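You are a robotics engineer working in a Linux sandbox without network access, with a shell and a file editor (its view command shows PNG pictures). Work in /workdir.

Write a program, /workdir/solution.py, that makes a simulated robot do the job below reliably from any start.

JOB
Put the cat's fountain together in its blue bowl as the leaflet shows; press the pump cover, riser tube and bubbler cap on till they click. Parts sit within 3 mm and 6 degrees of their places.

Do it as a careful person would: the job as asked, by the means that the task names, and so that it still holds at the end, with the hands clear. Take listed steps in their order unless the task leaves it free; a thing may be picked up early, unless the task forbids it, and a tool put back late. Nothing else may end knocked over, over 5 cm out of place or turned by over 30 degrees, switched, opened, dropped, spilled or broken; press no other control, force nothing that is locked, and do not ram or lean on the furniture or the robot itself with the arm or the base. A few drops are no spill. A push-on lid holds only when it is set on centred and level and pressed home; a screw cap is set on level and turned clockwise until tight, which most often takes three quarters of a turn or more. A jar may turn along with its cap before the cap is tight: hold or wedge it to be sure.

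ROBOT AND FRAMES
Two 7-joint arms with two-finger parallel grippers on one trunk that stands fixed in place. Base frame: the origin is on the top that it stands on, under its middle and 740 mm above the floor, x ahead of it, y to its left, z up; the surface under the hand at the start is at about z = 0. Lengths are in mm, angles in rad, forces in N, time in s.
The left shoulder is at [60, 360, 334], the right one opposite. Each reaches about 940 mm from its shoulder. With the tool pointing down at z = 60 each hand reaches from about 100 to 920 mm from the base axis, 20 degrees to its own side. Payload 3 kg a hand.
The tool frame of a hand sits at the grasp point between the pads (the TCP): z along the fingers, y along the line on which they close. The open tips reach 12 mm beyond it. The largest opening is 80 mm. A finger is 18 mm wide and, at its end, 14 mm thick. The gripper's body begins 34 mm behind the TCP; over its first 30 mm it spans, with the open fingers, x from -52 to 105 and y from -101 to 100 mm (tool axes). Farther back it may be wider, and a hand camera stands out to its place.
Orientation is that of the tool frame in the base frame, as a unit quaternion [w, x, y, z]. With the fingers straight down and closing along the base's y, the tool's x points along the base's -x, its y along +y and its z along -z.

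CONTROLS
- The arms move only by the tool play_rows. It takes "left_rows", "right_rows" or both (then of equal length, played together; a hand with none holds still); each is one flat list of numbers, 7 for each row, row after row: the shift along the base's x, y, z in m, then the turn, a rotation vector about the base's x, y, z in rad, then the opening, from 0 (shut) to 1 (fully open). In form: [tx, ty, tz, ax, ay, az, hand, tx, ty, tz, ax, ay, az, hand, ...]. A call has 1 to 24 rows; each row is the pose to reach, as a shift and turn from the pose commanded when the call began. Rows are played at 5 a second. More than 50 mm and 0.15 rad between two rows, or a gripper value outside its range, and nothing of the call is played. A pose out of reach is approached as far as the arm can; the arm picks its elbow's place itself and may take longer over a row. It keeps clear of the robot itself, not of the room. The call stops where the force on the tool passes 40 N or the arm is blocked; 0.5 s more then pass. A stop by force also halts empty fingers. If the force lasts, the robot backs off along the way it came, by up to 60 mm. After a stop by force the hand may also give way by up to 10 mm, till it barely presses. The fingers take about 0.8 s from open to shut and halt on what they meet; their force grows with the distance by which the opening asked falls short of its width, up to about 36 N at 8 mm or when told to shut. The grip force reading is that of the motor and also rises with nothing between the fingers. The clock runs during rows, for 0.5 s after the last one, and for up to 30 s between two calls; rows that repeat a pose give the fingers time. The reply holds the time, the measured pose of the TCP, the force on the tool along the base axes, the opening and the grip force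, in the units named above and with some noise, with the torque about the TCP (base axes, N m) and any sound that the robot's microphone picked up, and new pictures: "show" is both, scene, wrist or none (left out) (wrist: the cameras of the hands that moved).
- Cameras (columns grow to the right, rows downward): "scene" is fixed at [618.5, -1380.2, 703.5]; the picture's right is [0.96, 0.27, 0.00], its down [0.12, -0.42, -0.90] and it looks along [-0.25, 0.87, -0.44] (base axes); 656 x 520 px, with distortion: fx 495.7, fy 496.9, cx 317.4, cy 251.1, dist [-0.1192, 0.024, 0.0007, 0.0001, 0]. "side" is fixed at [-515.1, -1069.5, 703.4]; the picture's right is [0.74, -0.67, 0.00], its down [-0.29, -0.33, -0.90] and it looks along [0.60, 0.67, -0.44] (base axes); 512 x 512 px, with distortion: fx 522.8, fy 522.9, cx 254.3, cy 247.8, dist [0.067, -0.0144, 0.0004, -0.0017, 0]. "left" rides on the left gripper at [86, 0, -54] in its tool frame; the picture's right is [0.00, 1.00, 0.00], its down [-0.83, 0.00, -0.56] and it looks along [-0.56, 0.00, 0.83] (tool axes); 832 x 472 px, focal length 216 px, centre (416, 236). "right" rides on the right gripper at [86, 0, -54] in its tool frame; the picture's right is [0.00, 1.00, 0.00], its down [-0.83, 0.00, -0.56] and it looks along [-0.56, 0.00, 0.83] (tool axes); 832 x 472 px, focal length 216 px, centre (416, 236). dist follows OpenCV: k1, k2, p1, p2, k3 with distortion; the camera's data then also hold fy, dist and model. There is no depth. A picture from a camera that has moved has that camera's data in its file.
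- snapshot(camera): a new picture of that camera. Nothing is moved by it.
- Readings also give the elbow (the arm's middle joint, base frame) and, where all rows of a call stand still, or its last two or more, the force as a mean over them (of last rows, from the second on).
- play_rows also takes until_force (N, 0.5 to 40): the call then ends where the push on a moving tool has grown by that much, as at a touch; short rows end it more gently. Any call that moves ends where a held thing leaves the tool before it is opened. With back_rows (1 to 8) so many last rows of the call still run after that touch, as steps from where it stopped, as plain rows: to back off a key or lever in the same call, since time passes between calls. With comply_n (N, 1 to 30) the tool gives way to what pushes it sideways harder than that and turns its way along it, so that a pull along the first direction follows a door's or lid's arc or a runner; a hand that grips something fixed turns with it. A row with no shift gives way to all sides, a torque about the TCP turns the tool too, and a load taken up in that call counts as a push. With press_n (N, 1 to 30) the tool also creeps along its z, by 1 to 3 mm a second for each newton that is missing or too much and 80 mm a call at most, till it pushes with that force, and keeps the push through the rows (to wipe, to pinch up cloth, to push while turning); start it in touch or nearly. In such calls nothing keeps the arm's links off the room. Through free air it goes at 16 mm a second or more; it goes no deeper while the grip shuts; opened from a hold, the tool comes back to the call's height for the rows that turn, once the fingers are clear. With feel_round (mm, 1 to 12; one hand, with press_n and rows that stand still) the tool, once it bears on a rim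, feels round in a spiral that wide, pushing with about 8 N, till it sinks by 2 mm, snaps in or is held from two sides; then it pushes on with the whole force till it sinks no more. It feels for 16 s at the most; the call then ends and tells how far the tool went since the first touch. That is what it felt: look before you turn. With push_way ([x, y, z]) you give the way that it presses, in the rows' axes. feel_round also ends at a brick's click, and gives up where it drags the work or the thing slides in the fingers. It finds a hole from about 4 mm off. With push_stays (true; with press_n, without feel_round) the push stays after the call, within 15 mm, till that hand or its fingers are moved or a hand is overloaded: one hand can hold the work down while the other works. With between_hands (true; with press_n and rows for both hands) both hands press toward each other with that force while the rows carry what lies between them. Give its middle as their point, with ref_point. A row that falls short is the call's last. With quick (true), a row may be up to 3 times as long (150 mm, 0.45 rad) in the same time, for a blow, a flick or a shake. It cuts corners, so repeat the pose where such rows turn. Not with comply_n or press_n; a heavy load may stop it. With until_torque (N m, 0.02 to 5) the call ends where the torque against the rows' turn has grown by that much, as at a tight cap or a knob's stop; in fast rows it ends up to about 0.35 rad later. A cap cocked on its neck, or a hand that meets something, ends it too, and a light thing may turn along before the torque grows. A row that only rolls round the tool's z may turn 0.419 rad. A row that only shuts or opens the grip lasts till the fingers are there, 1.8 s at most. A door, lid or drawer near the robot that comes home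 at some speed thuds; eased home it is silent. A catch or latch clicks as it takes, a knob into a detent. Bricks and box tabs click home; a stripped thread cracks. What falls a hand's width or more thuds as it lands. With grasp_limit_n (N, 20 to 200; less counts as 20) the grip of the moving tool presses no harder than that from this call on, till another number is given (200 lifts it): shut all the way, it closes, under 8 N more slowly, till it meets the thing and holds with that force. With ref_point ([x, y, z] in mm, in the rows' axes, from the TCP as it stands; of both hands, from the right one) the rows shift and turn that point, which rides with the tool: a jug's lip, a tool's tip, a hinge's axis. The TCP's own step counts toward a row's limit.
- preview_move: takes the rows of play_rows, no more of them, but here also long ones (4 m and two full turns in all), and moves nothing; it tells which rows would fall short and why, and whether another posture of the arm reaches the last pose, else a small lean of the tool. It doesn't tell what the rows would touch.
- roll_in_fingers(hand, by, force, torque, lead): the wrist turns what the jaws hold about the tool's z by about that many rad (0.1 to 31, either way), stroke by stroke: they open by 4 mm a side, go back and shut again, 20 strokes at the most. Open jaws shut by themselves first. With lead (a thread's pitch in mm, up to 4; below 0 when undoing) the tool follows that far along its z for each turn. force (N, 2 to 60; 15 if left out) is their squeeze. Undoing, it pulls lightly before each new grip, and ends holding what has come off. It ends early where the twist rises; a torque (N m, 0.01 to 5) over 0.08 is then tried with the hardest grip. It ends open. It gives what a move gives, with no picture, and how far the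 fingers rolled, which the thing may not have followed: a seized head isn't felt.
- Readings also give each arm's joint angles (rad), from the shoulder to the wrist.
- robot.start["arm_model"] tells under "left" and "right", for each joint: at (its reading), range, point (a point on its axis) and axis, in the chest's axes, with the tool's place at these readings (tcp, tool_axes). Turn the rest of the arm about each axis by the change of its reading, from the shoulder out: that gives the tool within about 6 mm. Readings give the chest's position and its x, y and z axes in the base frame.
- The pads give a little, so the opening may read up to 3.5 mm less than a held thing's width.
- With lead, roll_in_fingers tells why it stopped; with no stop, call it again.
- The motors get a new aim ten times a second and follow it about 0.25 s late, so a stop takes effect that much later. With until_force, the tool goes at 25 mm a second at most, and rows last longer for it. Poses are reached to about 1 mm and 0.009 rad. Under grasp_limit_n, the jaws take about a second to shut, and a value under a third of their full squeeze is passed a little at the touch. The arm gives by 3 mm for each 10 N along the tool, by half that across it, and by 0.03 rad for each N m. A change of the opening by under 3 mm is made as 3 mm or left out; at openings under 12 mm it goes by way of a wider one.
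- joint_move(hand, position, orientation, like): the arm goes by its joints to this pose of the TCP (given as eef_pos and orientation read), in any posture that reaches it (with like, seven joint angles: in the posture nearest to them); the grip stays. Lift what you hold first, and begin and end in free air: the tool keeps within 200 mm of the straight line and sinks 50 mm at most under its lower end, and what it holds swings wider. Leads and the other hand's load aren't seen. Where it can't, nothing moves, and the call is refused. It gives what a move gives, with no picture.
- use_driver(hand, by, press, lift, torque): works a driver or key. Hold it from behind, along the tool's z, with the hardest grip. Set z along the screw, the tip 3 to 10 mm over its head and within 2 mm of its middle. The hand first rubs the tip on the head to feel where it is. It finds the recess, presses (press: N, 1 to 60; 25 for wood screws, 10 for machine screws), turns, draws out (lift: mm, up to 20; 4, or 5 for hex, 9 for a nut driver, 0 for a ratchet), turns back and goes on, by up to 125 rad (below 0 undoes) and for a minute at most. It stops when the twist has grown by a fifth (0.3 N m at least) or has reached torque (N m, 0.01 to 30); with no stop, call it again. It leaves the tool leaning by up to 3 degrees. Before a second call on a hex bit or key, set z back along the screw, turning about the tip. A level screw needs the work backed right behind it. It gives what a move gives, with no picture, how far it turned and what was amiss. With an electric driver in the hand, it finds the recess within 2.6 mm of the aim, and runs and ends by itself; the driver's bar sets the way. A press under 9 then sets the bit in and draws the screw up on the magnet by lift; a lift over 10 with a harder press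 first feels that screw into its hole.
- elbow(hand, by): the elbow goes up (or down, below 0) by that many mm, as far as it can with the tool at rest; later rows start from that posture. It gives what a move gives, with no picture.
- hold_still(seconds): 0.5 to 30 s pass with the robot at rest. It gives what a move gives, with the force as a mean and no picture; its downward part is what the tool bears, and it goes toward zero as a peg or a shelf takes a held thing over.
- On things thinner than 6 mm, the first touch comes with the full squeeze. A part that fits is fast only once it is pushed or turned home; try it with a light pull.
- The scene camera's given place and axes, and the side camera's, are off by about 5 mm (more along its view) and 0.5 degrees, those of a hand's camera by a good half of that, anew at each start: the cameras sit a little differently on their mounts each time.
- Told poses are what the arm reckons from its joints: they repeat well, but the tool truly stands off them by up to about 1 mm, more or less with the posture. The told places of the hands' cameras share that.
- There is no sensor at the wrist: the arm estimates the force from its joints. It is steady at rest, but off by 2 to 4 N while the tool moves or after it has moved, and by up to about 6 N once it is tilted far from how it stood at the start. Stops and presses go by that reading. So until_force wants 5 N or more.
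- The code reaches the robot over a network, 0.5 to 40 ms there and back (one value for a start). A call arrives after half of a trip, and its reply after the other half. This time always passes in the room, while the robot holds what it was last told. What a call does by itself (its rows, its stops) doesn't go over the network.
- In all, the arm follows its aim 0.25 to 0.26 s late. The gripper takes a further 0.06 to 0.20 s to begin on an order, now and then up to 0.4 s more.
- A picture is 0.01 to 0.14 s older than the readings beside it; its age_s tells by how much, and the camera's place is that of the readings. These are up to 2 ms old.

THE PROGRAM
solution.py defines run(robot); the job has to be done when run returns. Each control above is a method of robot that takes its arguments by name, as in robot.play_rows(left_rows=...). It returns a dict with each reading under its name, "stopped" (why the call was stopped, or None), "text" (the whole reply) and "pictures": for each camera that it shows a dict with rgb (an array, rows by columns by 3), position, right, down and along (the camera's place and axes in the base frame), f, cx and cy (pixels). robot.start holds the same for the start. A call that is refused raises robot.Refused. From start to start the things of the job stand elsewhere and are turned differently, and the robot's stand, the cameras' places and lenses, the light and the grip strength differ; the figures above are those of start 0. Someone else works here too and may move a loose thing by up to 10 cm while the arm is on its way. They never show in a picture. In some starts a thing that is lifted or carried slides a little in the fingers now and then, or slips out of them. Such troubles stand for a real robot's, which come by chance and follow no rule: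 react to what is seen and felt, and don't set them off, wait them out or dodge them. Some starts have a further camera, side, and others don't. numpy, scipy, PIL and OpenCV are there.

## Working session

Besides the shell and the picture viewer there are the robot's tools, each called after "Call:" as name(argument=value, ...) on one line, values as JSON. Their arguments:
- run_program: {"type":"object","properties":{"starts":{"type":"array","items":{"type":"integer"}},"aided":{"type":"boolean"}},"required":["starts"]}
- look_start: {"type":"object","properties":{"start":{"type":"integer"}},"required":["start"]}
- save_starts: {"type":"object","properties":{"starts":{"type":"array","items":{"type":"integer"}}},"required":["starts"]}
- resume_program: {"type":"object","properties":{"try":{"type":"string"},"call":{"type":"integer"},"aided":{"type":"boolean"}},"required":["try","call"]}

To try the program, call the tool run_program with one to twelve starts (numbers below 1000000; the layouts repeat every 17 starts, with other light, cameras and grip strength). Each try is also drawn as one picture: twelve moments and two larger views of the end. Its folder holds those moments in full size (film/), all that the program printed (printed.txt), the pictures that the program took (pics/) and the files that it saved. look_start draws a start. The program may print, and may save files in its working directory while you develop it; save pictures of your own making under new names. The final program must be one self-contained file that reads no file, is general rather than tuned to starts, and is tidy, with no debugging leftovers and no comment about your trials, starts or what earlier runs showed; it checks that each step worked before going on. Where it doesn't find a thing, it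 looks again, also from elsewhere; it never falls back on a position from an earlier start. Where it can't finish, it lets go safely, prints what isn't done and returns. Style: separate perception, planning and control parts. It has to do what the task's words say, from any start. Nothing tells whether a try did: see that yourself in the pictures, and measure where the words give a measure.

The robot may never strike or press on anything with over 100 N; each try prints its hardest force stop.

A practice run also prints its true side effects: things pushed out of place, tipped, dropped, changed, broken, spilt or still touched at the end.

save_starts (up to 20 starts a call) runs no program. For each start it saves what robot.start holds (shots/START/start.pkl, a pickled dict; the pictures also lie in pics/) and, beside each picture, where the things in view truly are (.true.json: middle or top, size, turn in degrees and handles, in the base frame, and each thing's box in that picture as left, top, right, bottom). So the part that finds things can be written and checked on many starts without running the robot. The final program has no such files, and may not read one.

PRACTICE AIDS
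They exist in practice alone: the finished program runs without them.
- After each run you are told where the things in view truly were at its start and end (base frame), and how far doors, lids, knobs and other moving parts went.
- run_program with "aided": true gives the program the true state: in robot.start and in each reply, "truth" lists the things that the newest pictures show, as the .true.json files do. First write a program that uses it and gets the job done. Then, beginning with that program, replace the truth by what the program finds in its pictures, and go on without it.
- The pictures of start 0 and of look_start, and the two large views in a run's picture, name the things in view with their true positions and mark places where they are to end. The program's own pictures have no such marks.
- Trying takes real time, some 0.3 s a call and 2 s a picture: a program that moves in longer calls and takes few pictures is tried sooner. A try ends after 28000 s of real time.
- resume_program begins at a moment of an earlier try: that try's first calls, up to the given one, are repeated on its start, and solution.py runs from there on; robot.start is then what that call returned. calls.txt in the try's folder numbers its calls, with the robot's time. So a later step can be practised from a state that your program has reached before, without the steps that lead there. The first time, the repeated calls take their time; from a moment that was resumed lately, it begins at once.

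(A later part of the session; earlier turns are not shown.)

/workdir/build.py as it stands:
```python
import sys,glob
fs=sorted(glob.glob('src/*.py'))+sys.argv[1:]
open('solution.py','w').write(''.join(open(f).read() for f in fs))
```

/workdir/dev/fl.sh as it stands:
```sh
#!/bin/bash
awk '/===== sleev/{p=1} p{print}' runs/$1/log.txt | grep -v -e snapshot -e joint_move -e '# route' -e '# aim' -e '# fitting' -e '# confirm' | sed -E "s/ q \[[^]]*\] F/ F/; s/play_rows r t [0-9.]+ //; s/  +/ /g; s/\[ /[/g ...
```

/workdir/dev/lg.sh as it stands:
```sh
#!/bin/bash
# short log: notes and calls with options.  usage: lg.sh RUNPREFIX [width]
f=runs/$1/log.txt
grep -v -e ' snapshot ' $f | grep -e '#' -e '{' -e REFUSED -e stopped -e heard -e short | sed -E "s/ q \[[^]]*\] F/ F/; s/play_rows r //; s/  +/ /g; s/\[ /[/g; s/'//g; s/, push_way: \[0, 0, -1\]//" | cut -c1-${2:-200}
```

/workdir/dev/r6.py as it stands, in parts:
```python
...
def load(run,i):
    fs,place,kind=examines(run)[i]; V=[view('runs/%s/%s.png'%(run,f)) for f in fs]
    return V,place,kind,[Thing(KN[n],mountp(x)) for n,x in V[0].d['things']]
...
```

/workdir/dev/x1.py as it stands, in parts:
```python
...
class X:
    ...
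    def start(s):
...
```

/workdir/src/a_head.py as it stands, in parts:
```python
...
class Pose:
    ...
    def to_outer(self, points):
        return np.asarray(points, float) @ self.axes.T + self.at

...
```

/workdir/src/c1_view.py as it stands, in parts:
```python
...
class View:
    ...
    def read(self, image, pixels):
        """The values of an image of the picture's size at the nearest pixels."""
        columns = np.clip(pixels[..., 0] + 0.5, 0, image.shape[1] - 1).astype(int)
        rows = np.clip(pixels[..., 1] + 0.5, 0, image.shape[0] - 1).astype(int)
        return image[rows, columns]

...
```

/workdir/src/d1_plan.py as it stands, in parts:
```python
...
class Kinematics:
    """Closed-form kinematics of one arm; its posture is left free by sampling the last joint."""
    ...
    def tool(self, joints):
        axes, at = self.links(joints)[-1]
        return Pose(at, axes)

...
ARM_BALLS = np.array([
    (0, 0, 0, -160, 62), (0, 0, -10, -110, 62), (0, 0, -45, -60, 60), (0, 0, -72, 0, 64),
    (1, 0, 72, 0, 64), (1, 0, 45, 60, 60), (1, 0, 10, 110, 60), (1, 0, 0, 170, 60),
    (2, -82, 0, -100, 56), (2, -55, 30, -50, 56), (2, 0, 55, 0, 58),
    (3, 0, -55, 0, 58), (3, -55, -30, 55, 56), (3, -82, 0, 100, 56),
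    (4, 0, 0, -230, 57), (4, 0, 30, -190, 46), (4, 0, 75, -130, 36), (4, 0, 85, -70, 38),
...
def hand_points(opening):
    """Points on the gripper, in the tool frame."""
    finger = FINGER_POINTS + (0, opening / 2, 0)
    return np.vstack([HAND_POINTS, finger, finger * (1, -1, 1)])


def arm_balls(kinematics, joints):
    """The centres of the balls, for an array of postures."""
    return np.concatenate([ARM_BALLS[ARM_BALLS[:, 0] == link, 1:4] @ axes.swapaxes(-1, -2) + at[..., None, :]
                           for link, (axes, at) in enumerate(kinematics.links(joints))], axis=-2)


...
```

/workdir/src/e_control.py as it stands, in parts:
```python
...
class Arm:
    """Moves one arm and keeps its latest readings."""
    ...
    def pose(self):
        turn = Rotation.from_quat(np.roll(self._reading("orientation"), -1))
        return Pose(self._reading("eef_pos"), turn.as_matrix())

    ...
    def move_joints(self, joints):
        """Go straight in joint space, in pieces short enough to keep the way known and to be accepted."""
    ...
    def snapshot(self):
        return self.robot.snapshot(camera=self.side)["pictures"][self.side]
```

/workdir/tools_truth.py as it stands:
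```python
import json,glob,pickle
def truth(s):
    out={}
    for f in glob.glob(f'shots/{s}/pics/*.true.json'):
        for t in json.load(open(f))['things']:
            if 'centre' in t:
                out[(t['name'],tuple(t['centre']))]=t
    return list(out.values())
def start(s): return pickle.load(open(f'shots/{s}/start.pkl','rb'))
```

View /workdir/pics/a.png

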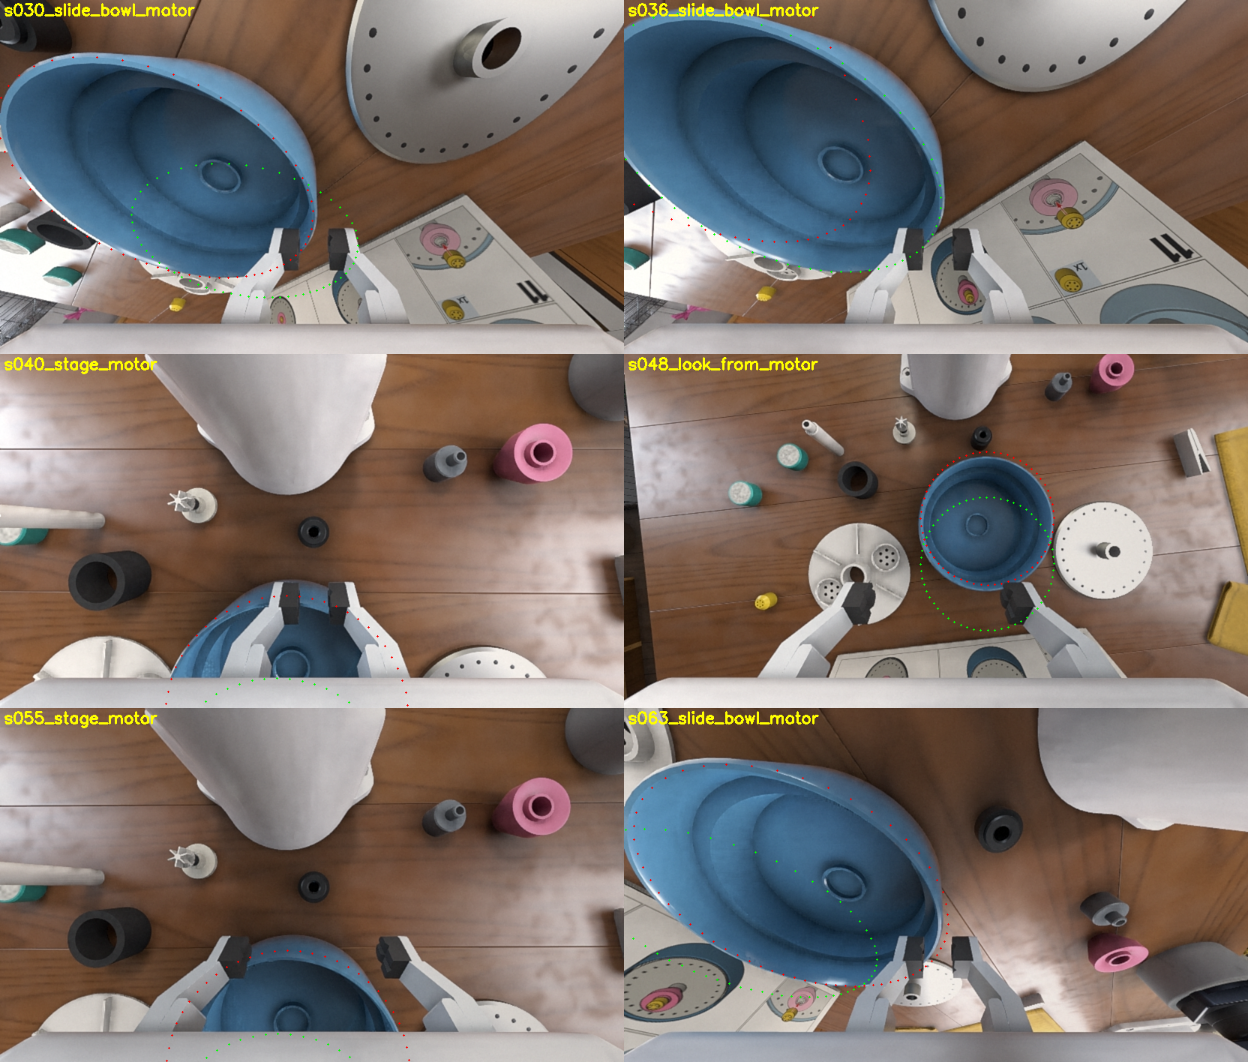

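```bash
cd /workdir && sed -n 34,42p runs/039_start426/calls.txt | cut -c1-400; sed -n 45,64p runs/039_start424/log.txt | sed -E "s/play_rows r //; s/  +/ /g; s/\[ /[/g; s/'//g" | cut -c1-200; cat > dev/v3.py <<'E'
exec(open('/workdir/dev/core.py').read())
d=pickle.load(open('shots/0/start.pkl','rb'))
K=Kinematics(d['arm_model']['right'],d['chest position'])
Q=np.array([[-1.46, -0.65, 1.83, 2.66, 1.19, 0.68, 0.11],[-1.47, -0.66, 1.41, 2.63, 1.02, 1.15, 0.26],[-1.45, -0.74, 0.97, 2.59, 0.89, 1.67, 0.39],[-1.02, -0.72, 1.51, 3.0, 0.91, 1.21, -0.55]])
for a,b in zip(Q,Q[1:]):
    for q in np.linspace(a,b,9):
        p=K.tool(q);h=p.to_outer(hand_points(18));B=arm_balls(K,q);lo=(B[:,2]-ARM_BALLS[:,4])[4:]
        print(p.at.round(),h[h[:,2].argmin()].round(),lo.min().round(),B[4+lo.argmin()].round())
    print()
E
python3 dev/v3.py
```

```text
34 54.1 s play_rows
35 55.2 s play_rows
36 55.2 s snapshot
37 57.3 s joint_move
38 58.8 s joint_move
39 60.7 s joint_move
40 60.7 s snapshot
41 62.3 s play_rows
42 63.6 s play_rows
28 t 46.8 [208.7, -299.2, 89.4] q [-0.79, -0.61, 1.46, 3.0, 0.8, 1.12, -0.51] F [-2.3, -2.3, 2.5] w 17.8 0.2 
 # route 2 False
29 joint_move r t 48.4 [307.4, -369.3, 135.2] q [-1.08, -0.96, 1.33, 2.96, 1.05, 1.19, 0.07] F [-1.9, -1.7, 0.2] w 17.8 0.2 
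30 joint_move r t 49.9 [372.6, -287.4, 87.1] q [-1.13, -0.56, 1.68, 2.85, 1.23, 0.59, 0.18] F [-1.5, -2.1, 0.5] w 17.8 0.1 
31 snapshot s031_slide_bowl_motor
32 t 51.8 [373.6, -287.4, 56.9] q [-1.36, -0.57, 1.92, 2.8, 1.38, 0.55, 0.07] F [-2.2, -1.0, 0.1] w 17.8 0.1 {until_force: 10} 
33 t 53.6 [373.2, -286.7, 57.0] q [-1.35, -0.57, 1.92, 2.8, 1.37, 0.55, 0.07] F [-2.1, -0.5, 0.6] w 5.5 17.2 {grasp_limit_n: 20} 
34 t 57.0 [444.6, -287.0, 55.5] q [-1.57, -0.7, 2.0, 2.61, 1.3, 0.65, 0.09] F [-4.4, -2.5, 1.7] w 6.3 18.2 {until_force: 15} 
35 t 57.9 [444.4, -287.3, 57.2] q [-1.56, -0.69, 1.99, 2.61, 1.3, 0.65, 0.09] F [-2.6, -2.4, 2.0] w 18.5 0.1 
36 t 59.0 [443.6, -286.9, 86.9] q [-1.44, -0.65, 1.84, 2.65, 1.18, 0.68, 0.16] F [-1.5, -3.7, 2.6] w 18.5 0.0 
37 snapshot s037_slide_bowl_motor
 # slide_bowl bowl [381.7 -349.9 -0.1] tilt0.0 s0.18; bowl [374.4 -341. -0.3] tilt0.0 s0.64 21s
 # fitting ===== motor [167.2 -310.7 -0. ] tilt0.0 s0.75 None
 # route 2 False
38 joint_move r t 61.2 [375.3, -134.0, 142.8] q [-1.05, -0.64, 1.59, 2.54, 1.02, 1.2, -0.45] F [-2.5, -1.6, 0.0] w 18.5 0.1 
39 joint_move r t 62.9 [208.0, -310.9, 89.2] q [-0.92, -0.68, 1.48, 3.01, 0.92, 1.2, -0.48] F [-2.8, -0.9, 1.1] w 18.5 0.0 
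40 snapshot s040_stage_motor
 # confirm motor [167.1 -310.8 -0.1] tilt0.0 s0.68 
 # staging None
 # making_room None
[ 441. -303.   86.] [ 451. -280.   75.] 176.0 [ 441. -303.  226.]
[ 442. -311.   94.] [ 431. -333.   83.] 184.0 [ 445. -315.  234.]
[ 443. -319.  103.] [ 431. -340.   91.] 192.0 [ 448. -327.  242.]
[ 443. -327.  112.] [ 430. -347.   99.] 201.0 [ 450. -340.  251.]
[ 442. -335.  121.] [ 428. -354.  108.] 209.0 [ 452. -352.  259.]
[ 440. -343.  131.] [ 425. -361.  118.] 218.0 [ 452. -365.  268.]
[ 438. -350.  141.] [ 422. -367.  128.] 228.0 [ 452. -377.  278.]
[ 436. -357.  151.] [ 418. -374.  138.] 237.0 [ 451. -389.  287.]
[ 432. -365.  162.] [ 414. -380.  149.] 246.0 [ 448. -401.  296.]

[ 432. -365.  162.] [ 414. -380.  149.] 246.0 [ 448. -401.  296.]
[ 429. -370.  175.] [ 410. -384.  161.] 257.0 [ 446. -412.  307.]
[ 424. -376.  188.] [ 405. -389.  174.] 269.0 [ 442. -422.  319.]
[ 420. -381.  201.] [ 400. -392.  187.] 270.0 [ 132. -352.  334.]
[ 415. -385.  215.] [ 394. -396.  201.] 270.0 [ 132. -352.  334.]
[ 409. -389.  229.] [ 387. -399.  216.] 270.0 [ 132. -352.  334.]
[ 402. -393.  244.] [ 425. -389.  230.] 270.0 [ 132. -352.  334.]
[ 395. -396.  259.] [ 418. -393.  245.] 270.0 [ 131. -352.  334.]
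[ 387. -398.  275.] [ 410. -395.  261.] 270.0 [ 131. -351.  334.]

[ 387. -398.  275.] [ 410. -395.  261.] 270.0 [ 131. -351.  334.]
[ 376. -376.  244.] [ 355. -386.  230.] 270.0 [ 131. -347.  334.]
[ 360. -357.  214.] [ 341. -370.  200.] 270.0 [ 130. -344.  334.]
[ 340. -341.  187.] [ 324. -357.  173.] 256.0 [ 386. -398.  306.]
[ 318. -329.  162.] [ 304. -348.  147.] 231.0 [ 372. -377.  281.]
[ 293. -322.  139.] [ 283. -342.  125.] 208.0 [ 356. -360.  258.]
[ 267. -319.  119.] [ 261. -341.  105.] 188.0 [ 336. -346.  238.]
[ 241. -322.  103.] [ 239. -345.   89.] 171.0 [ 316. -336.  221.]
[ 216. -329.   89.] [ 217. -352.   75.] 156.0 [ 294. -330.  206.]
```

```bash
cd /workdir && cat > dev/x9.py <<'E'

def run(robot):
    arm = Arm(robot, "right", dict(robot.start)) if "arm_model" in robot.start else None
    def bowl(tag):
        r = robot.snapshot(camera="scene")
        print(tag, [(t["centre"], t.get("turn")) for t in r.get("truth", []) if t["name"] == "fountain bowl"])
    print(robot.start["time"], robot.start["right_eef_pos"], list(robot.start)[:30])
    bowl("start")
    robot.hold_still(seconds=1.0); bowl("after 1 s")
    robot.hold_still(seconds=3.0); bowl("after 4 s")
    if arm:
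        for q in np.linspace(arm.joints, [-1.02, -0.72, 1.51, 3.0, 0.91, 1.21, -0.55], 7)[1:]:
            arm.move_joints(q); bowl(str(arm.pose.at.round()))
E
python3 build.py dev/x9.py
```

```text
(no output)
```

Call:
resume_program(try="039_start426", call=38, aided=true)

```text
start 426: the program ran to its end; ended at 70 s after 17 calls; force stops 0; side effects: none; picture: runs/040_start426/film.png
truly, at the start (base frame, mm): fountain bowl middle [310.0, -350.0, 30.0], turned -90.0 degrees; pump motor middle [173.0, -330.0, 11.0], turned -95.0 degrees; impeller middle [144.0, -457.0, 18.0], turned -72.0 degrees; foam sleeve middle [221.0, -539.0, 13.0], turned -94.0 degrees; filter holder middle [375.0, -560.0, 11.0], turned -65.0 degrees; charcoal cartridge middle [168.0, -647.0, 8.0], turned -88.0 degrees; charcoal cartridge middle [219.0, -732.0, 8.0], turned -55.0 degrees; drinking disc middle [381.0, -145.0, 11.0], turned -98.0 degrees; spout cup middle [97.0, -115.0, 14.0], turned -128.0 degrees; pump cover middle [101.0, -193.0, 15.0], turned -116.0 degrees; riser tube middle [161.0, -573.0, 35.0], turned -73.0 degrees; bubbler cap middle [402.0, -719.0, 8.0], turned -67.0 degrees; fountain leaflet middle [604.0, -400.0, 133.0], turned -90.0 degrees; white clothespin middle [235.0, 15.0, 8.0], turned 14.0 degrees
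truly, at the end (base frame, mm): fountain bowl middle [315.0, -353.0, 30.0], turned -98.0 degrees; pump motor middle [173.0, -330.0, 11.0], turned -95.0 degrees; impeller middle [144.0, -457.0, 18.0], turned -72.0 degrees; foam sleeve middle [221.0, -539.0, 13.0], turned -94.0 degrees; filter holder middle [375.0, -560.0, 11.0], turned -65.0 degrees; charcoal cartridge middle [168.0, -647.0, 8.0], turned -88.0 degrees; charcoal cartridge middle [219.0, -732.0, 8.0], turned -55.0 degrees; drinking disc middle [381.0, -145.0, 11.0], turned -98.0 degrees; spout cup middle [97.0, -115.0, 14.0], turned -128.0 degrees; pump cover middle [101.0, -193.0, 15.0], turned -116.0 degrees; riser tube middle [161.0, -573.0, 35.0], turned -73.0 degrees; bubbler cap middle [402.0, -719.0, 8.0], turned -67.0 degrees; impeller stand middle [144.0, -457.0, 6.0], turned -72.0 degrees; yellow t-shirt middle [416.0, 261.0, 2.0], its own corners (two of the hem, then the upper outer ends) [[166.0, 398.0, 2.0], [207.0, 67.0, 2.0], [561.0, 24.0, 3.0], [499.0, 525.0, 3.0]], the middle of its top edge [617.0, 285.0, 2.0], 100% lying open; white clothespin middle [235.0, 15.0, 8.0], turned 14.0 degrees; fountain leaflet middle [604.0, -400.0, 133.0], turned -90.0 degrees
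58.8 [387.2, -399.1, 274.7] ['stopped', 'text', 'time', 'left_eef_pos', 'left_orientation', 'left_force', 'left_wrist_torque', 'left_grip_width', 'left_gripper_force', 'left_joint angles', 'left_elbow', 'right_eef_pos', 'right_orientation', 'right_force', 'right_wrist_torque', 'right_grip_width', 'right_gripper_force', 'right_joint angles', 'right_elbow', 'chest position', 'chest axes', 'head pan, tilt', 'truth', 'pictures', 'arm_model']
start [([371.0, -357.0, 30.0], None)]
after 1 s [([371.0, -357.0, 30.0], None)]
after 4 s [([371.0, -357.0, 30.0], None)]
[ 370. -370.  233.] [([371.0, -357.0, 30.0], None)]
[ 348. -346.  196.] [([371.0, -357.0, 30.0], None)]
[ 317. -329.  161.] [([371.0, -357.0, 30.0], None)]
[ 285. -321.  132.] [([371.0, -357.0, 30.0], None)]
[ 250. -321.  108.] [([315.0, -353.0, 30.0], None)]
[ 216. -330.   90.] [([315.0, -353.0, 30.0], None)]
```

```bash
cd /workdir; grep "^101 " runs/039_start426/log.txt | cut -c150-900; cat dev/p1.py; grep -h "passed its limit" runs/0{26,38,39}_*/log.txt | cut -c1-120; for r in runs/0{26,38,39}_start*; do grep -H -A1 -e making_room $r/log.txt | grep making | cut -c1-100; done | head -60
```

```text
ed in row 10 (right hand): the force on the tool passed its limit at 40 N (the readin 
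exec(open('dev/core.py').read())
from tools_truth import *
PN={p.name:p for p in STEPS}
def world(s):
    st=start(s);K=Kinematics(st['arm_model']['right'],st['chest position']);KL=Kinematics(st['arm_model']['left'],st['chest position'])
    T=[t for t in truth(s) if 'size' in t];U=[]
    for t in T:
        if not any(u['name']==t['name'] and np.linalg.norm(np.subtract(u['centre'],t['centre']))<9 for u in U): U.append(t)
    at=lambda t:np.r_[t['centre'][:2],t['foot_top_z'][0]];g=lambda n:[t for t in U if t['name']==n][0]
    tb=Table(500,[Thing(BOWL,upright(at(g('fountain bowl'))))],[Thing(STAND,upright(at(g('impeller'))*[1,1,0]))]+[Thing(PN[t['name']],upright(at(t),np.radians(-65))) for t in U if t['name'] in PN])
    P=Planner(K);return tb,P,Handling(P,tb,arm_balls(KL,np.array([0,0,0,2,0,1,0.]))),K
def lean_of(g): return np.degrees(np.arctan2(g.axes[0,2],-g.axes[2,2]))
if __name__=='__main__':
  for s in map(int,sys.argv[1:]):
    tb,P,H,K=world(s);near=np.array([0,0,0,2.8,2.7,-.3,0]);out=[];t0=time.time()
    for p in STEPS:
        th=[t for t in tb.loose if t.kind is p]
        if not th: out.append(p.name+' ABSENT');tb.fitted.append(Thing(p,tb.seat_of(p)));continue
        th=th[0];sh=None;tr=H.fitting(th,near);n=p.name.split()[-1][:4]
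        if not tr:
            t1=time.time();d=H.staging(th,near);sh=None;home=tb.fitted[0].pose.at
            if not d and (sh:=H.making_room(th,near)) is not None: tb.move_bowl(home+sh);d=H.staging(th,near)
            if not d: out.append(n+' R%d NO-DRAW'%apart(th.pose.at,np.array([65.5,-353.8,0])))
            else:
                tool=d.take.frame.carrying(d.grip);vp=H.viewpoint(th,near)
                out.append(n+' stage %s l%d back%.0f gaps%s d%d %.0fs %s'%('' if sh is None else sh[:2].round(),round(lean_of(d.grip)),abs(d.grip.at[0]),np.round(np.ravel(P.hand_gaps([tool],H.around(p.opening,th))),1),apart(d.put.frame.at,th.pose.at),time.time()-t1,'NOVIEW' if vp is None else ''));tb.loose.remove(th);th=Thing(p,d.put.frame);tb.loose.append(th)
                tr=H.fitting(th,near)
                if not tr: out.append('NOFIT')
        if tr:
            near=tr.put.joints
            if round(lean_of(tr.grip))!=p.leans[0]: out.append(n+' l%d'%round(lean_of(tr.grip)))
        seat=tb.seat_of(p);tb.loose.remove(th);tb.fitted.append(Thing(p,seat))
        if sh is not None: out.append('back' if H.sliding(-sh,near) else 'NOBACK');tb.move_bowl(home)
    print(s,round(time.time()-t0),out,flush=True)
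101 play_rows r t 154.0 [176.8, -328.4, 27.8] q [-1.52, -0.81, 2.17, 2.8, 0.87, 1.27, -0.67] F [-1.4, -2.9, 0.4] w 44.5 
runs/026_start201/log.txt:   # making_room [67.61 18.12  0.  ]
runs/026_start202/log.txt:   # making_room [43.47 11.65  0.  ]
runs/026_start202/log.txt:   # making_room [43.47 11.65  0.  ]
runs/026_start203/log.txt:   # making_room [70.  0.  0.]
runs/026_start203/log.txt:   # making_room [ 43.47 -11.65   0.  ]
runs/026_start203/log.txt:   # making_room [67.61 18.12  0.  ]
runs/026_start205/log.txt:   # making_room [ 67.61 -18.12   0.  ]
runs/026_start207/log.txt:   # making_room [ 38.97 -22.5    0.  ]
runs/026_start208/log.txt:   # making_room [38.97 22.5   0.  ]
runs/026_start209/log.txt:   # making_room [ 38.97 -22.5    0.  ]
runs/038_start403/log.txt:   # making_room [ 43.47 -11.65   0.  ]
runs/038_start403/log.txt:   # making_room [ 43.47 -11.65   0.  ]
runs/038_start405/log.txt:   # making_room [60.62 35.    0.  ]
runs/038_start405/log.txt:   # making_room [43.47 11.65  0.  ]
runs/038_start405/log.txt:   # making_room [43.47 11.65  0.  ]
runs/038_start406/log.txt:   # making_room [43.47 11.65  0.  ]
runs/038_start407/log.txt:   # making_room [70.  0.  0.]
runs/038_start407/log.txt:   # making_room [ 67.61 -18.12   0.  ]
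runs/038_start407/log.txt:   # making_room [ 43.47 -11.65   0.  ]
runs/038_start407/log.txt:   # making_room [ 43.47 -11.65   0.  ]
runs/038_start407/log.txt:   # making_room [ 43.47 -11.65   0.  ]
runs/038_start407/log.txt:   # making_room [38.97 22.5   0.  ]
runs/038_start407/log.txt:   # making_room [38.97 22.5   0.  ]
runs/038_start407/log.txt:   # making_room [67.61 18.12  0.  ]
runs/038_start409/log.txt:   # making_room [ 67.61 -18.12   0.  ]
runs/038_start412/log.txt:   # making_room [38.97 22.5   0.  ]
runs/038_start413/log.txt:   # making_room [ 38.97 -22.5    0.  ]
runs/039_start420/log.txt:   # making_room [ 43.47 -11.65   0.  ]
runs/039_start423/log.txt:   # making_room [43.47 11.65  0.  ]
runs/039_start424/log.txt:   # making_room [70.  0.  0.]
runs/039_start424/log.txt:   # making_room None
runs/039_start424/log.txt:   # making_room [ 67.61 -18.12   0.  ]
runs/039_start424/log.txt:   # making_room [67.61 18.12  0.  ]
runs/039_start426/log.txt:   # making_room [ 67.61 -18.12   0.  ]
runs/039_start426/log.txt:   # making_room None
runs/039_start426/log.txt:   # making_room [ 67.61 -18.12   0.  ]
runs/039_start426/log.txt:   # making_room [ 67.61 -18.12   0.  ]
```

```bash
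cd /workdir && for r in 038_start407 038_start403 026_start203 026_start205 038_start409; do echo == $r; bash dev/lg.sh $r 170 | grep -e '===== motor' -e '===== impel' -e making_room -e slide_bowl -e TROUBLE -e staging -e 'grasp_limit_n: 20'; done
```

```text
== 038_start407
 # fitting ===== motor [166.2 -311.3 0. ] tilt0.0 s0.74 None
 # staging None
 # making_room [70. 0. 0.]
34 t 56.0 [373.1, -287.2, 56.8] F [1.7, 1.6, 0.0] w 5.4 23.1 {grasp_limit_n: 20} 
 # slide_bowl bowl [317.3 -349.5 0.3] tilt0.0 s0.73; bowl [317.3 -349.5 0.3] tilt0.0 s0.72 17s
 # fitting ===== motor [166.6 -310.9 -0. ] tilt0.0 s0.77 None
 # staging None
 # making_room [67.61 -18.12 0. ]
49 t 77.0 [240.3, -304.7, 57.6] F [0.8, 1.6, -0.6] w 5.4 22.9 {grasp_limit_n: 20} 
 # slide_bowl bowl [345.1 -357.3 -0. ] tilt0.0 s0.73; bowl [345.1 -357.3 -0. ] tilt0.0 s0.73 21s
 # fitting ===== motor [166.5 -311.2 -0. ] tilt0.0 s0.75 None
 # staging None
 # making_room [43.47 -11.65 0. ]
66 t 101.0 [267.9, -312.6, 57.4] F [-0.1, 1.6, 2.1] w 5.3 23.2 {grasp_limit_n: 20} 
 # slide_bowl bowl [357.2 -360.7 -0.8] tilt0.0 s0.34; bowl [355.1 -361. -0.3] tilt0.0 s0.73 17s
 # fitting ===== motor [166.4 -310.5 -0.1] tilt0.0 s0.76 None
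 # staging None
 # making_room [43.47 -11.65 0. ]
83 t 127.2 [278.0, -316.1, 57.7] F [2.0, 3.2, -1.0] w 5.3 22.9 {grasp_limit_n: 20} 
 # slide_bowl bowl [357.9 -363.6 -0.3] tilt0.0 s0.72; bowl [357.9 -363.6 -0.3] tilt0.0 s0.71 18s
 # fitting ===== motor [166.4 -311.2 -0.1] tilt0.0 s0.74 None
 # staging None
 # making_room [43.47 -11.65 0. ]
99 t 148.4 [281.3, -318.7, 56.9] F [0.8, 0.0, -0.4] w 5.3 23.0 {grasp_limit_n: 20} 
 # slide_bowl bowl [362.1 -365.8 0.1] tilt0.0 s0.74; bowl [362.1 -365.8 0.1] tilt0.0 s0.73 15s
 # fitting ===== motor [166.6 -311.1 -0.1] tilt0.0 s0.74 None
 # staging None
 # making_room [38.97 22.5 0. ]
115 t 170.3 [425.2, -301.8, 56.4] F [1.5, 0.2, -0.4] w 5.1 23.2 {grasp_limit_n: 20} 
 # slide_bowl bowl [363.9 -364.3 -0.2] tilt0.0 s0.35; bowl [362.3 -364.1 0.2] tilt0.0 s0.72 14s
 # fitting ===== motor [166.6 -310.9 -0.1] tilt0.0 s0.77 None
 # staging None
 # making_room [38.97 22.5 0. ]
129 t 187.6 [425.4, -300.3, 57.3] F [0.9, 0.0, -1.1] w 4.8 23.0 {grasp_limit_n: 20} 
 # slide_bowl bowl [400.2 -342.7 -0.6] tilt0.0 s0.35; bowl [397.3 -339.6 0.2] tilt0.0 s0.72 15s
 # fitting ===== motor [166.4 -310.9 -0.2] tilt0.0 s0.76 None
 # staging lean -55 h 23 90 roll 0 put [231. -284. 0.] q [-1.13 -0.66 1.82 2.83 0.62 1.37 -0.55] [-1.51 -0.17 2.44 2.89 -0.52 1.01 -0.19]
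 # fitting ===== motor [230.9 -285.2 0. ] tilt0.0 s1.00 lean 0 h 165 -60 roll 0 put [397. -340. 6.] q [0.39 0.21 0.24 2.85 2.63 -0.1 1.39] [-1.35 -0.61 1.7 2.8 1.23 0.65 
176 t 255.8 [452.7, -268.6, 57.2] F [3.4, 3.5, -0.9] w 5.4 22.6 {grasp_limit_n: 20} 
 # slide_bowl bowl [309.4 -350.3 0.4] tilt0.0 s0.29; bowl [319.2 -357.5 0.1] tilt0.0 s0.66 18s
 # fitting ===== impel [150.6 -414.7 4. ] tilt0.0 s0.75 None
 # staging None
 # making_room [67.61 18.12 0. ]
190 t 277.7 [382.1, -421.0, 57.2] F [2.1, 0.8, 0.4] w 5.4 23.2 {grasp_limit_n: 20} 
 # slide_bowl bowl [386.7 -339.7 0.7] tilt0.0 s0.27; bowl [378.5 -348.7 0.4] tilt0.0 s0.67 21s
 # fitting ===== impel [152. -414.8 4. ] tilt0.0 s0.88 None
 # staging lean -55 h -35 -90 roll 0 put [222. -415. 0.] q [-1.94 -1.22 1.81 2.8 0.92 1.78 -0.88] [-2.42 -0.86 1.81 2.85 1.18 1.72 -0.34]
 # fitting ===== impel [221.4 -414.7 0. ] tilt0.0 s1.00 lean 0 h 167 -75 roll 0 put [378. -348. 12.] q [-0.39 0.16 0.29 2.9 2.66 -0.1 0.6 ] [-1.24 -0.61 1.59 2.87 1.22 0.
237 t 343.5 [431.8, -276.7, 56.0] F [4.5, 3.1, -1.5] w 5.4 23.2 {grasp_limit_n: 20} 
 # slide_bowl bowl [319.7 -357. 0.4] tilt0.0 s0.26; bowl [323.7 -361.4 0.2] tilt0.0 s0.70 19s
== 038_start403
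 # fitting ===== motor [179.9 -295.9 0. ] tilt0.0 s0.72 None
 # staging None
 # making_room [43.47 -11.65 0. ]
33 t 54.9 [388.8, -391.4, 56.5] F [-2.0, 2.5, -0.4] w 5.2 23.9 {grasp_limit_n: 20} 
 # slide_bowl bowl [350. -358.5 0.8] tilt0.0 s0.41; bowl [349.1 -359.9 -0.1] tilt0.0 s0.71 18s
 # fitting ===== motor [179.3 -295.7 -0. ] tilt0.0 s0.70 None
 # staging None
 # making_room [43.47 -11.65 0. ]
48 t 77.1 [271.8, -314.8, 57.1] F [-1.4, -0.9, -0.5] w 5.2 23.8 {grasp_limit_n: 20} 
 # slide_bowl bowl [375.6 -365.9 -0.1] tilt0.0 s0.68; bowl [375.6 -365.9 -0.1] tilt0.0 s0.68 20s
 # fitting ===== motor [179.2 -295.7 -0.1] tilt0.0 s0.72 None
 # staging lean -55 h 57 75 roll 0 put [221. -279. 0.] q [-0.39 0.18 1.09 2.85 -0.37 1.21 0.1 ] [-0.3 0.32 1.02 2.8 -0.7 1.26 0.13]
 # fitting ===== motor [219.8 -278.1 0. ] tilt0.0 s1.00 lean 0 h -165 165 roll 0 put [376. -366. 6.] q [0.48 0.19 0.22 2.88 2.62 -0.08 0.96] [-0.49 0.33 0.58 2.45 2.72 -0
94 t 148.7 [299.9, -319.0, 56.6] F [-0.7, -0.6, -0.8] w 4.4 23.8 {grasp_limit_n: 20} 
 # slide_bowl bowl [312.3 -345.6 0.2] tilt0.0 s0.30; bowl [313.5 -343.2 -0.4] tilt0.0 s0.65 19s
 # fitting ===== impel [197.5 -480. 4. ] tilt0.0 s0.76 lean 0 h 93 180 roll 0 put [314. -343. 12.] q [-0.91 0.16 0.4 2.87 2.64 -0.13 1.5 ] [-0.74 0.21 0.95 2.66 2.67 -0.3
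 # !!!!! TROUBLE it has shifted too far in the fingers | last: bowl [311.3 -343.8 0.3] tilt0.0 s0.49; bowl [311.3 -343.8 0.3] tilt0.0 s0.49
 # !!!!! TROUBLE the arm finds no way | last: bowl [311.3 -343.8 0.3] tilt0.0 s0.49; bowl [311.3 -343.8 0.3] tilt0.0 s0.49
 # !!!!! TROUBLE the arm finds no way | last: bowl [311.3 -343.8 0.3] tilt0.0 s0.49; bowl [311.3 -343.8 0.3] tilt0.0 s0.49
 # !!!!! TROUBLE the arm finds no way | last: bowl [311.3 -343.8 0.3] tilt0.0 s0.49; bowl [311.3 -343.8 0.3] tilt0.0 s0.49
== 026_start203
 # fitting ===== motor [164.8 -310.8 -0. ] tilt0.0 s0.67 None
 # staging None
 # making_room [70. 0. 0.]
31 t 53.5 [264.9, -426.9, 57.2] F [0.5, -0.8, 2.4] w 5.4 16.9 {grasp_limit_n: 20} 
 # slide_bowl bowl [378.1 -350.6 0.3] tilt0.0 s0.17; bowl [361.8 -344.5 -0.1] tilt0.0 s0.64 23s
 # fitting ===== motor [165.8 -311. -0. ] tilt0.0 s0.71 None
 # staging None
 # making_room [43.47 -11.65 0. ]
48 t 78.5 [284.6, -299.1, 57.3] F [4.3, 1.9, -0.1] w 4.6 16.7 {grasp_limit_n: 20} 
 # slide_bowl bowl [405.5 -356.8 -0.6] tilt0.0 s0.23; bowl [401.9 -360.5 -0.2] tilt0.0 s0.61 23s
 # fitting ===== motor [165.9 -311.4 -0. ] tilt0.0 s0.71 None
 # staging lean -55 h 23 75 roll 0 put [230. -285. 0.] q [-1.13 -0.66 1.82 2.83 0.62 1.37 -0.55] [-1.55 -0.22 2.4 2.83 -0.31 1.05 -0.23]
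 # fitting ===== motor [230.2 -284.8 0. ] tilt0.0 s1.00 lean 0 h -150 -90 roll 0 put [402. -360. 6.] q [0.39 0.21 0.24 2.85 2.64 -0.1 0.6 ] [-1.43 -0.6 1.71 2.79 1.21 0.6
95 t 148.1 [455.5, -289.2, 56.8] F [0.1, -1.5, 1.6] w 5.3 17.0 {grasp_limit_n: 20} 
 # slide_bowl bowl [309.8 -350.2 0.6] tilt0.0 s0.19; bowl [323.5 -358.9 -0.2] tilt0.0 s0.59 27s
107 t 166.6 [246.8, -312.1, 57.0] F [0.1, 0.8, 0.9] w 5.0 16.5 {grasp_limit_n: 20} 
 # slide_bowl bowl [309.1 -348.2 0.6] tilt0.0 s0.38; bowl [309.9 -346.8 -0.2] tilt0.0 s0.58 24s
 # fitting ===== impel [150.5 -413.2 4. ] tilt0.0 s0.70 None
 # staging None
 # making_room [67.61 18.12 0. ]
122 t 189.0 [386.9, -303.5, 57.7] F [1.3, 3.1, 1.6] w 5.0 16.9 {grasp_limit_n: 20} 
 # slide_bowl bowl [376.4 -331. 0.4] tilt0.0 s0.29; bowl [377.8 -333.4 -0.3] tilt0.0 s0.55 21s
 # fitting ===== impel [150.8 -414.4 4. ] tilt0.0 s0.80 None
 # staging lean -62 h -36 -75 roll 0 put [221. -415. 0.] q [-2.22 -0.69 1.89 2.78 0.58 1.48 -0.55] [-2.49 -0.89 1.93 2.71 1. 1.78 -0.44]
 # fitting ===== impel [220.7 -414.8 0. ] tilt0.0 s1.00 lean 0 h -177 -90 roll 0 put [377. -334. 12.] q [-0.39 0.16 0.28 2.9 2.67 -0.1 0.31] [-1.19 -0.58 1.58 2.87 1.19 0
169 t 255.3 [445.1, -274.4, 57.3] F [2.4, 2.7, 1.3] w 5.0 16.6 {grasp_limit_n: 20} 
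 # slide_bowl bowl [309.7 -348. -0.1] tilt0.0 s0.61; bowl [309.7 -348. -0.1] tilt0.0 s0.62 22s
== 026_start205
 # fitting ===== motor [173.1 -329.7 -0. ] tilt0.0 s0.57 None
 # staging None
 # making_room [67.61 -18.12 0. ]
33 t 53.1 [387.1, -394.8, 56.3] F [0.7, 1.1, 1.4] w 5.5 17.8 {grasp_limit_n: 20} 
 # slide_bowl bowl [379.1 -369.5 0.4] tilt0.0 s0.59; bowl [379.1 -369.5 0.4] tilt0.0 s0.59 25s
 # fitting ===== motor [173.2 -329.8 -0. ] tilt0.0 s0.59 None
 # staging lean -55 h 12 90 roll 0 put [238. -303. 0.] q [-1.28 -0.77 1.82 2.82 0.69 1.44 -0.62] [-1.72 -0.13 2.57 2.91 -0.63 1.01 -0.16]
 # fitting ===== motor [238.1 -303. 0. ] tilt0.0 s1.00 lean 0 h 165 180 roll 0 put [379. -370. 6.] q [0.28 0.21 0.24 2.85 2.63 -0.1 1.28] [-0.49 0.33 0.56 2.44 2.73 -0.45
82 t 129.7 [302.2, -323.7, 57.2] F [-1.2, 0.3, 0.5] w 5.3 17.2 {grasp_limit_n: 20} 
 # slide_bowl bowl [312.7 -349.9 1. ] tilt0.0 s0.30; bowl [313.6 -348.6 0.1] tilt0.0 s0.53 24s
 # fitting ===== impel [144. -457.2 4. ] tilt0.0 s0.60 None
 # staging lean -45 h -98 -75 roll 0 put [214. -458. 0.] q [-2.5 -0.74 1.5 2.97 0.94 1.48 -0.37] [-2.31 -0.67 1.7 2.85 0.96 1.41 -0.34]
 # fitting ===== impel [213.8 -457.9 0. ] tilt0.0 s1.00 lean 0 h 11 -165 roll 0 put [314. -348. 12.] q [-0.68 0.18 0.32 2.87 2.66 -0.12 -3.22] [-0.76 0.21 0.94 2.66 2.67 
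 # !!!!! TROUBLE it is not where it was seen | last: disc [381.1 -144.3 0. ] tilt0.0 s0.10; disc [386.8 -138.5 -0. ] tilt0.0 s0.12
== 038_start409
 # fitting ===== motor [174.4 -330.4 0. ] tilt0.0 s0.57 None
 # staging None
 # making_room [67.61 -18.12 0. ]
33 t 55.4 [387.6, -395.9, 56.6] F [-0.4, 1.8, 0.9] w 5.4 22.4 {grasp_limit_n: 20} 
 # slide_bowl bowl [380. -368.8 -0.1] tilt0.0 s0.57; bowl [380. -368.8 -0.1] tilt0.0 s0.57 18s
 # fitting ===== motor [174.1 -330.4 -0. ] tilt0.0 s0.55 None
 # staging lean -55 h 12 90 roll 0 put [239. -304. 0.] q [-1.28 -0.77 1.82 2.82 0.69 1.44 -0.62] [-1.73 -0.13 2.57 2.91 -0.63 1.01 -0.16]
 # fitting ===== motor [238.8 -303.9 0. ] tilt0.0 s1.00 lean 0 h 150 180 roll 0 put [380. -369. 6.] q [0.27 0.21 0.24 2.85 2.64 -0.1 1.54] [-0.48 0.33 0.56 2.43 2.74 -0.4
83 t 130.8 [300.8, -325.1, 56.6] F [-1.0, 1.9, 3.1] w 5.3 35.9 {grasp_limit_n: 20} 
 # slide_bowl bowl [368.3 -366.2 -0.2] tilt0.0 s0.51; bowl [368.3 -366.2 -0.2] tilt0.0 s0.51 16s
93 t 141.2 [291.1, -321.8, 57.0] F [-2.4, 1.1, 1.1] w 5.3 36.3 {grasp_limit_n: 20} 
 # slide_bowl bowl [332.8 -355.8 -0.1] tilt0.0 s0.49; bowl [332.8 -355.8 -0.1] tilt0.0 s0.49 14s
103 t 151.9 [253.8, -313.9, 56.6] F [-0.2, 2.6, 0.1] w 5.2 36.0 {grasp_limit_n: 20} 
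 # slide_bowl bowl [308.5 -350.9 -0.1] tilt0.0 s0.51; bowl [308.5 -350.9 -0.1] tilt0.0 s0.51 17s
 # fitting ===== impel [144.5 -458.3 4. ] tilt0.0 s0.62 None
 # staging lean -45 h -97 -75 roll 0 put [214. -456. 0.] q [-2.5 -0.81 1.53 2.97 0.98 1.54 -0.41] [-2.29 -0.75 1.7 2.85 1. 1.47 -0.37]
 # fitting ===== impel [214.5 -457.1 0. ] tilt0.0 s1.00 lean 0 h 175 -165 roll 0 put [309. -351. 12.] q [-0.67 0.18 0.32 2.87 2.66 -0.12 0.2 ] [-0.81 0.21 0.98 2.68 2.67 
```

```bash
cd /workdir && for r in runs/0{26,27,38,39}_start*; do grep -H -A1 "grasp_limit_n': [24]0" $r/log.txt | grep "until_force': 15" | sed -E "s/runs.//; s/.log.txt-/ /; s/play_rows r //; s/  +/ /g; s/\[ /[/g; s/'//g; s/\(right hand\): the force on the tool//; s/.until_force: 15.//" | cut -c1-220; done | grep -v "^$" | awk '{print}' | grep stopped; echo; for r in runs/0{26,27,38,39}_start*; do grep -H -A1 "grasp_limit_n': [24]0" $r/log.txt | grep "until_force': 15" ; done | wc -l; grep -h "^35 " runs/038_start407/log.txt; grep -c . runs/038_start407/log.txt; grep -n "extra = " dev/rec.py | cut -c1-100
```

```text
026_start202 52 t 85.0 [430.6, -292.3, 56.9] q [-1.64, -0.53, 2.07, 2.67, 1.19, 0.5, 0.39] F [3.8, 2.1, 0.6] w 5.4 20.2  stopped in row 6  changed by as much as was asked; the 
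027_start301 34 t 53.7 [409.9, -371.8, 57.4] q [-1.67, -0.65, 1.94, 2.73, 1.35, 0.61, 0.88] F [3.5, -0.3, 0.0] w 5.3 30.6  stopped in row 4  changed by as much as was asked; the 
027_start303 81 t 128.0 [270.2, -314.6, 57.4] q [-0.3, 0.22, 0.78, 2.84, 2.28, -0.21, -2.88] F [-2.7, 2.2, -0.4] w 5.3 39.1  stopped in row 8  changed by as much as was asked; the 
027_start303 91 t 138.6 [232.8, -309.5, 57.2] q [-0.16, 0.13, 0.82, 2.99, 2.18, -0.11, -2.62] F [-0.4, -0.5, 8.8] w 5.2 38.9  stopped in row 7  changed by as much as was asked; the 
027_start303 151 t 225.7 [292.7, -378.8, 57.4] q [-0.42, 0.25, 0.53, 2.73, 2.55, -0.23, 1.73] F [-4.1, -2.8, -0.5] w 5.2 39.4  stopped in row 4  changed by as much as was asked; the 
027_start303 160 t 235.9 [249.5, -393.8, 57.8] q [-0.51, 0.18, 0.55, 2.86, 2.56, -0.16, 1.64] F [-2.8, -2.5, 1.4] w 5.3 38.9  stopped in row 10  changed by as much as was asked; the 
027_start304 112 t 185.6 [256.7, -387.1, 57.5] q [-0.48, 0.18, 0.6, 2.86, 2.46, -0.17, 1.86] F [-3.2, -0.3, 1.3] w 5.3 35.2  stopped in row 8  changed by as much as was asked; the 
027_start305 100 t 163.4 [255.2, -313.1, 56.8] q [-0.25, 0.19, 0.78, 2.9, 2.26, -0.17, -2.81] F [-4.1, 0.8, 0.0] w 4.2 28.2  stopped in row 11  changed by as much as was asked; the 
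027_start305 127 t 197.6 [395.2, -304.7, 56.6] q [-1.49, -0.57, 1.96, 2.76, 1.33, 0.54, 0.3] F [1.6, -0.8, 1.1] w 4.2 27.7  stopped in row 4  changed by as much as was asked; the 
027_start307 34 t 54.3 [413.1, -402.9, 56.8] q [-1.78, -0.65, 1.95, 2.71, 1.34, 0.61, 1.05] F [-2.1, -0.5, -1.6] w 5.2 41.5  stopped in row 6  passed its limit at 40 N (the reading 
027_start307 274 t 460.5 [279.6, -237.3, 57.3] q [0.04, 0.3, 0.67, 2.7, 2.41, -0.28, -2.0] F [-3.1, 1.1, -0.6] w 5.2 40.9  stopped in row 8  changed by as much as was asked; the 
038_start403 34 t 57.3 [427.1, -402.5, 56.3] q [-1.83, -0.63, 1.99, 2.67, 1.31, 0.6, 1.08] F [3.0, -1.9, -1.2] w 5.2 24.2  stopped in row 8  changed by as much as was asked; the 
038_start403 49 t 79.0 [297.4, -322.3, 56.7] q [-0.37, 0.29, 0.77, 2.76, 2.29, -0.26, -2.98] F [3.9, -1.9, -1.6] w 5.2 24.2  stopped in row 6  changed by as much as was asked; the 
038_start405 72 t 115.5 [412.7, -263.6, 56.3] q [-1.37, -0.74, 1.93, 2.68, 1.39, 0.7, 0.13] F [2.8, 2.3, -0.4] w 5.5 21.2  stopped in row 10  changed by as much as was asked; the 
038_start405 87 t 135.1 [276.3, -369.8, 57.7] q [-0.49, 0.22, 0.7, 2.82, 2.36, -0.21, 2.01] F [1.8, 3.2, 0.2] w 5.2 24.9  stopped in row 3  changed by as much as was asked; the 
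038_start405 152 t 228.3 [314.9, -371.5, 56.6] q [-0.42, 0.3, 0.54, 2.66, 2.54, -0.27, 1.58] F [-3.8, -0.5, -0.6] w 4.2 20.4  stopped in row 4  changed by as much as was asked; the 
038_start407 35 t 57.3 [381.6, -286.4, 56.2] q [-1.34, -0.66, 1.91, 2.78, 1.41, 0.62, 0.07] F [4.6, 3.3, 0.3] w 5.4 22.6  stopped in row 3  changed by as much as was asked; the 
038_start407 50 t 79.1 [268.9, -312.5, 57.0] q [-0.38, 0.23, 0.9, 2.88, 2.14, -0.21, -2.69] F [3.1, 0.3, 4.4] w 5.4 23.1  stopped in row 7  changed by as much as was asked; the 
038_start407 67 t 102.4 [279.6, -315.6, 56.7] q [-0.32, 0.25, 0.78, 2.82, 2.27, -0.23, -2.88] F [3.7, 2.4, -1.0] w 5.3 23.1  stopped in row 4  changed by as much as was asked; the 
038_start407 84 t 128.3 [281.7, -318.1, 56.9] q [-0.36, 0.26, 0.81, 2.82, 2.24, -0.24, -2.87] F [4.3, 1.4, -0.7] w 5.2 22.8  stopped in row 3  changed by as much as was asked; the 
038_start407 100 t 149.5 [285.9, -320.2, 56.9] q [-0.38, 0.27, 0.81, 2.8, 2.24, -0.25, -2.88] F [5.0, -1.0, -0.3] w 5.2 22.9  stopped in row 2  changed by as much as was asked; the 
038_start407 116 t 171.3 [428.0, -300.6, 56.4] q [-1.94, -0.34, 2.31, 2.71, 0.94, 0.32, 0.26] F [4.2, 4.0, -1.5] w 5.0 22.7  stopped in row 2  changed by as much as was asked; the 
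038_start409 84 t 132.1 [290.4, -322.1, 56.5] q [-0.38, 0.27, 0.8, 2.79, 2.25, -0.25, -2.93] F [-4.1, 3.2, 1.1] w 5.4 21.7  stopped in row 4  changed by as much as was asked; the 
038_start409 94 t 143.7 [255.0, -311.7, 56.4] q [-0.24, 0.19, 0.8, 2.91, 2.21, -0.17, -2.71] F [-2.4, 2.1, 0.0] w 5.4 21.7  stopped in row 9  changed by as much as was asked; the 
039_start420 80 t 125.3 [268.7, -309.0, 56.4] q [-0.25, 0.23, 0.77, 2.85, 2.27, -0.21, -2.82] F [-1.7, 1.2, 1.9] w 5.3 21.2  stopped in row 4  changed by as much as was asked; the 
039_start420 90 t 135.7 [258.5, -310.2, 57.3] q [-0.31, 0.2, 0.87, 2.9, 2.17, -0.19, -2.75] F [-3.8, 0.4, -0.8] w 5.3 21.2  stopped in row 4  changed by as much as was asked; the 
039_start426 138 t 208.9 [238.8, -309.2, 56.4] q [-0.15, 0.15, 0.77, 2.95, 2.23, -0.13, -2.7] F [-3.3, -1.0, -0.6] w 5.2 18.6  stopped in row 12  changed by as much as was asked; the 

80
35 play_rows r t 57.3 [381.6, -286.4, 56.2] q [-1.34, -0.66, 1.91, 2.78, 1.41, 0.62, 0.07] F [4.6, 3.3, 0.3] w 5.4 22.6 {'until_force': 15} stopped in row 3 (right hand): the force on the tool changed by as much as was asked; the  
630
8:        s._r = robot; s.start = robot.start; s.Refused = robot.Refused; s.n = 0; s.state = {}; s.t
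36:                extra = [l for l in r['text'].split('\n') if not l.startswith(('left_', 'right_',
```

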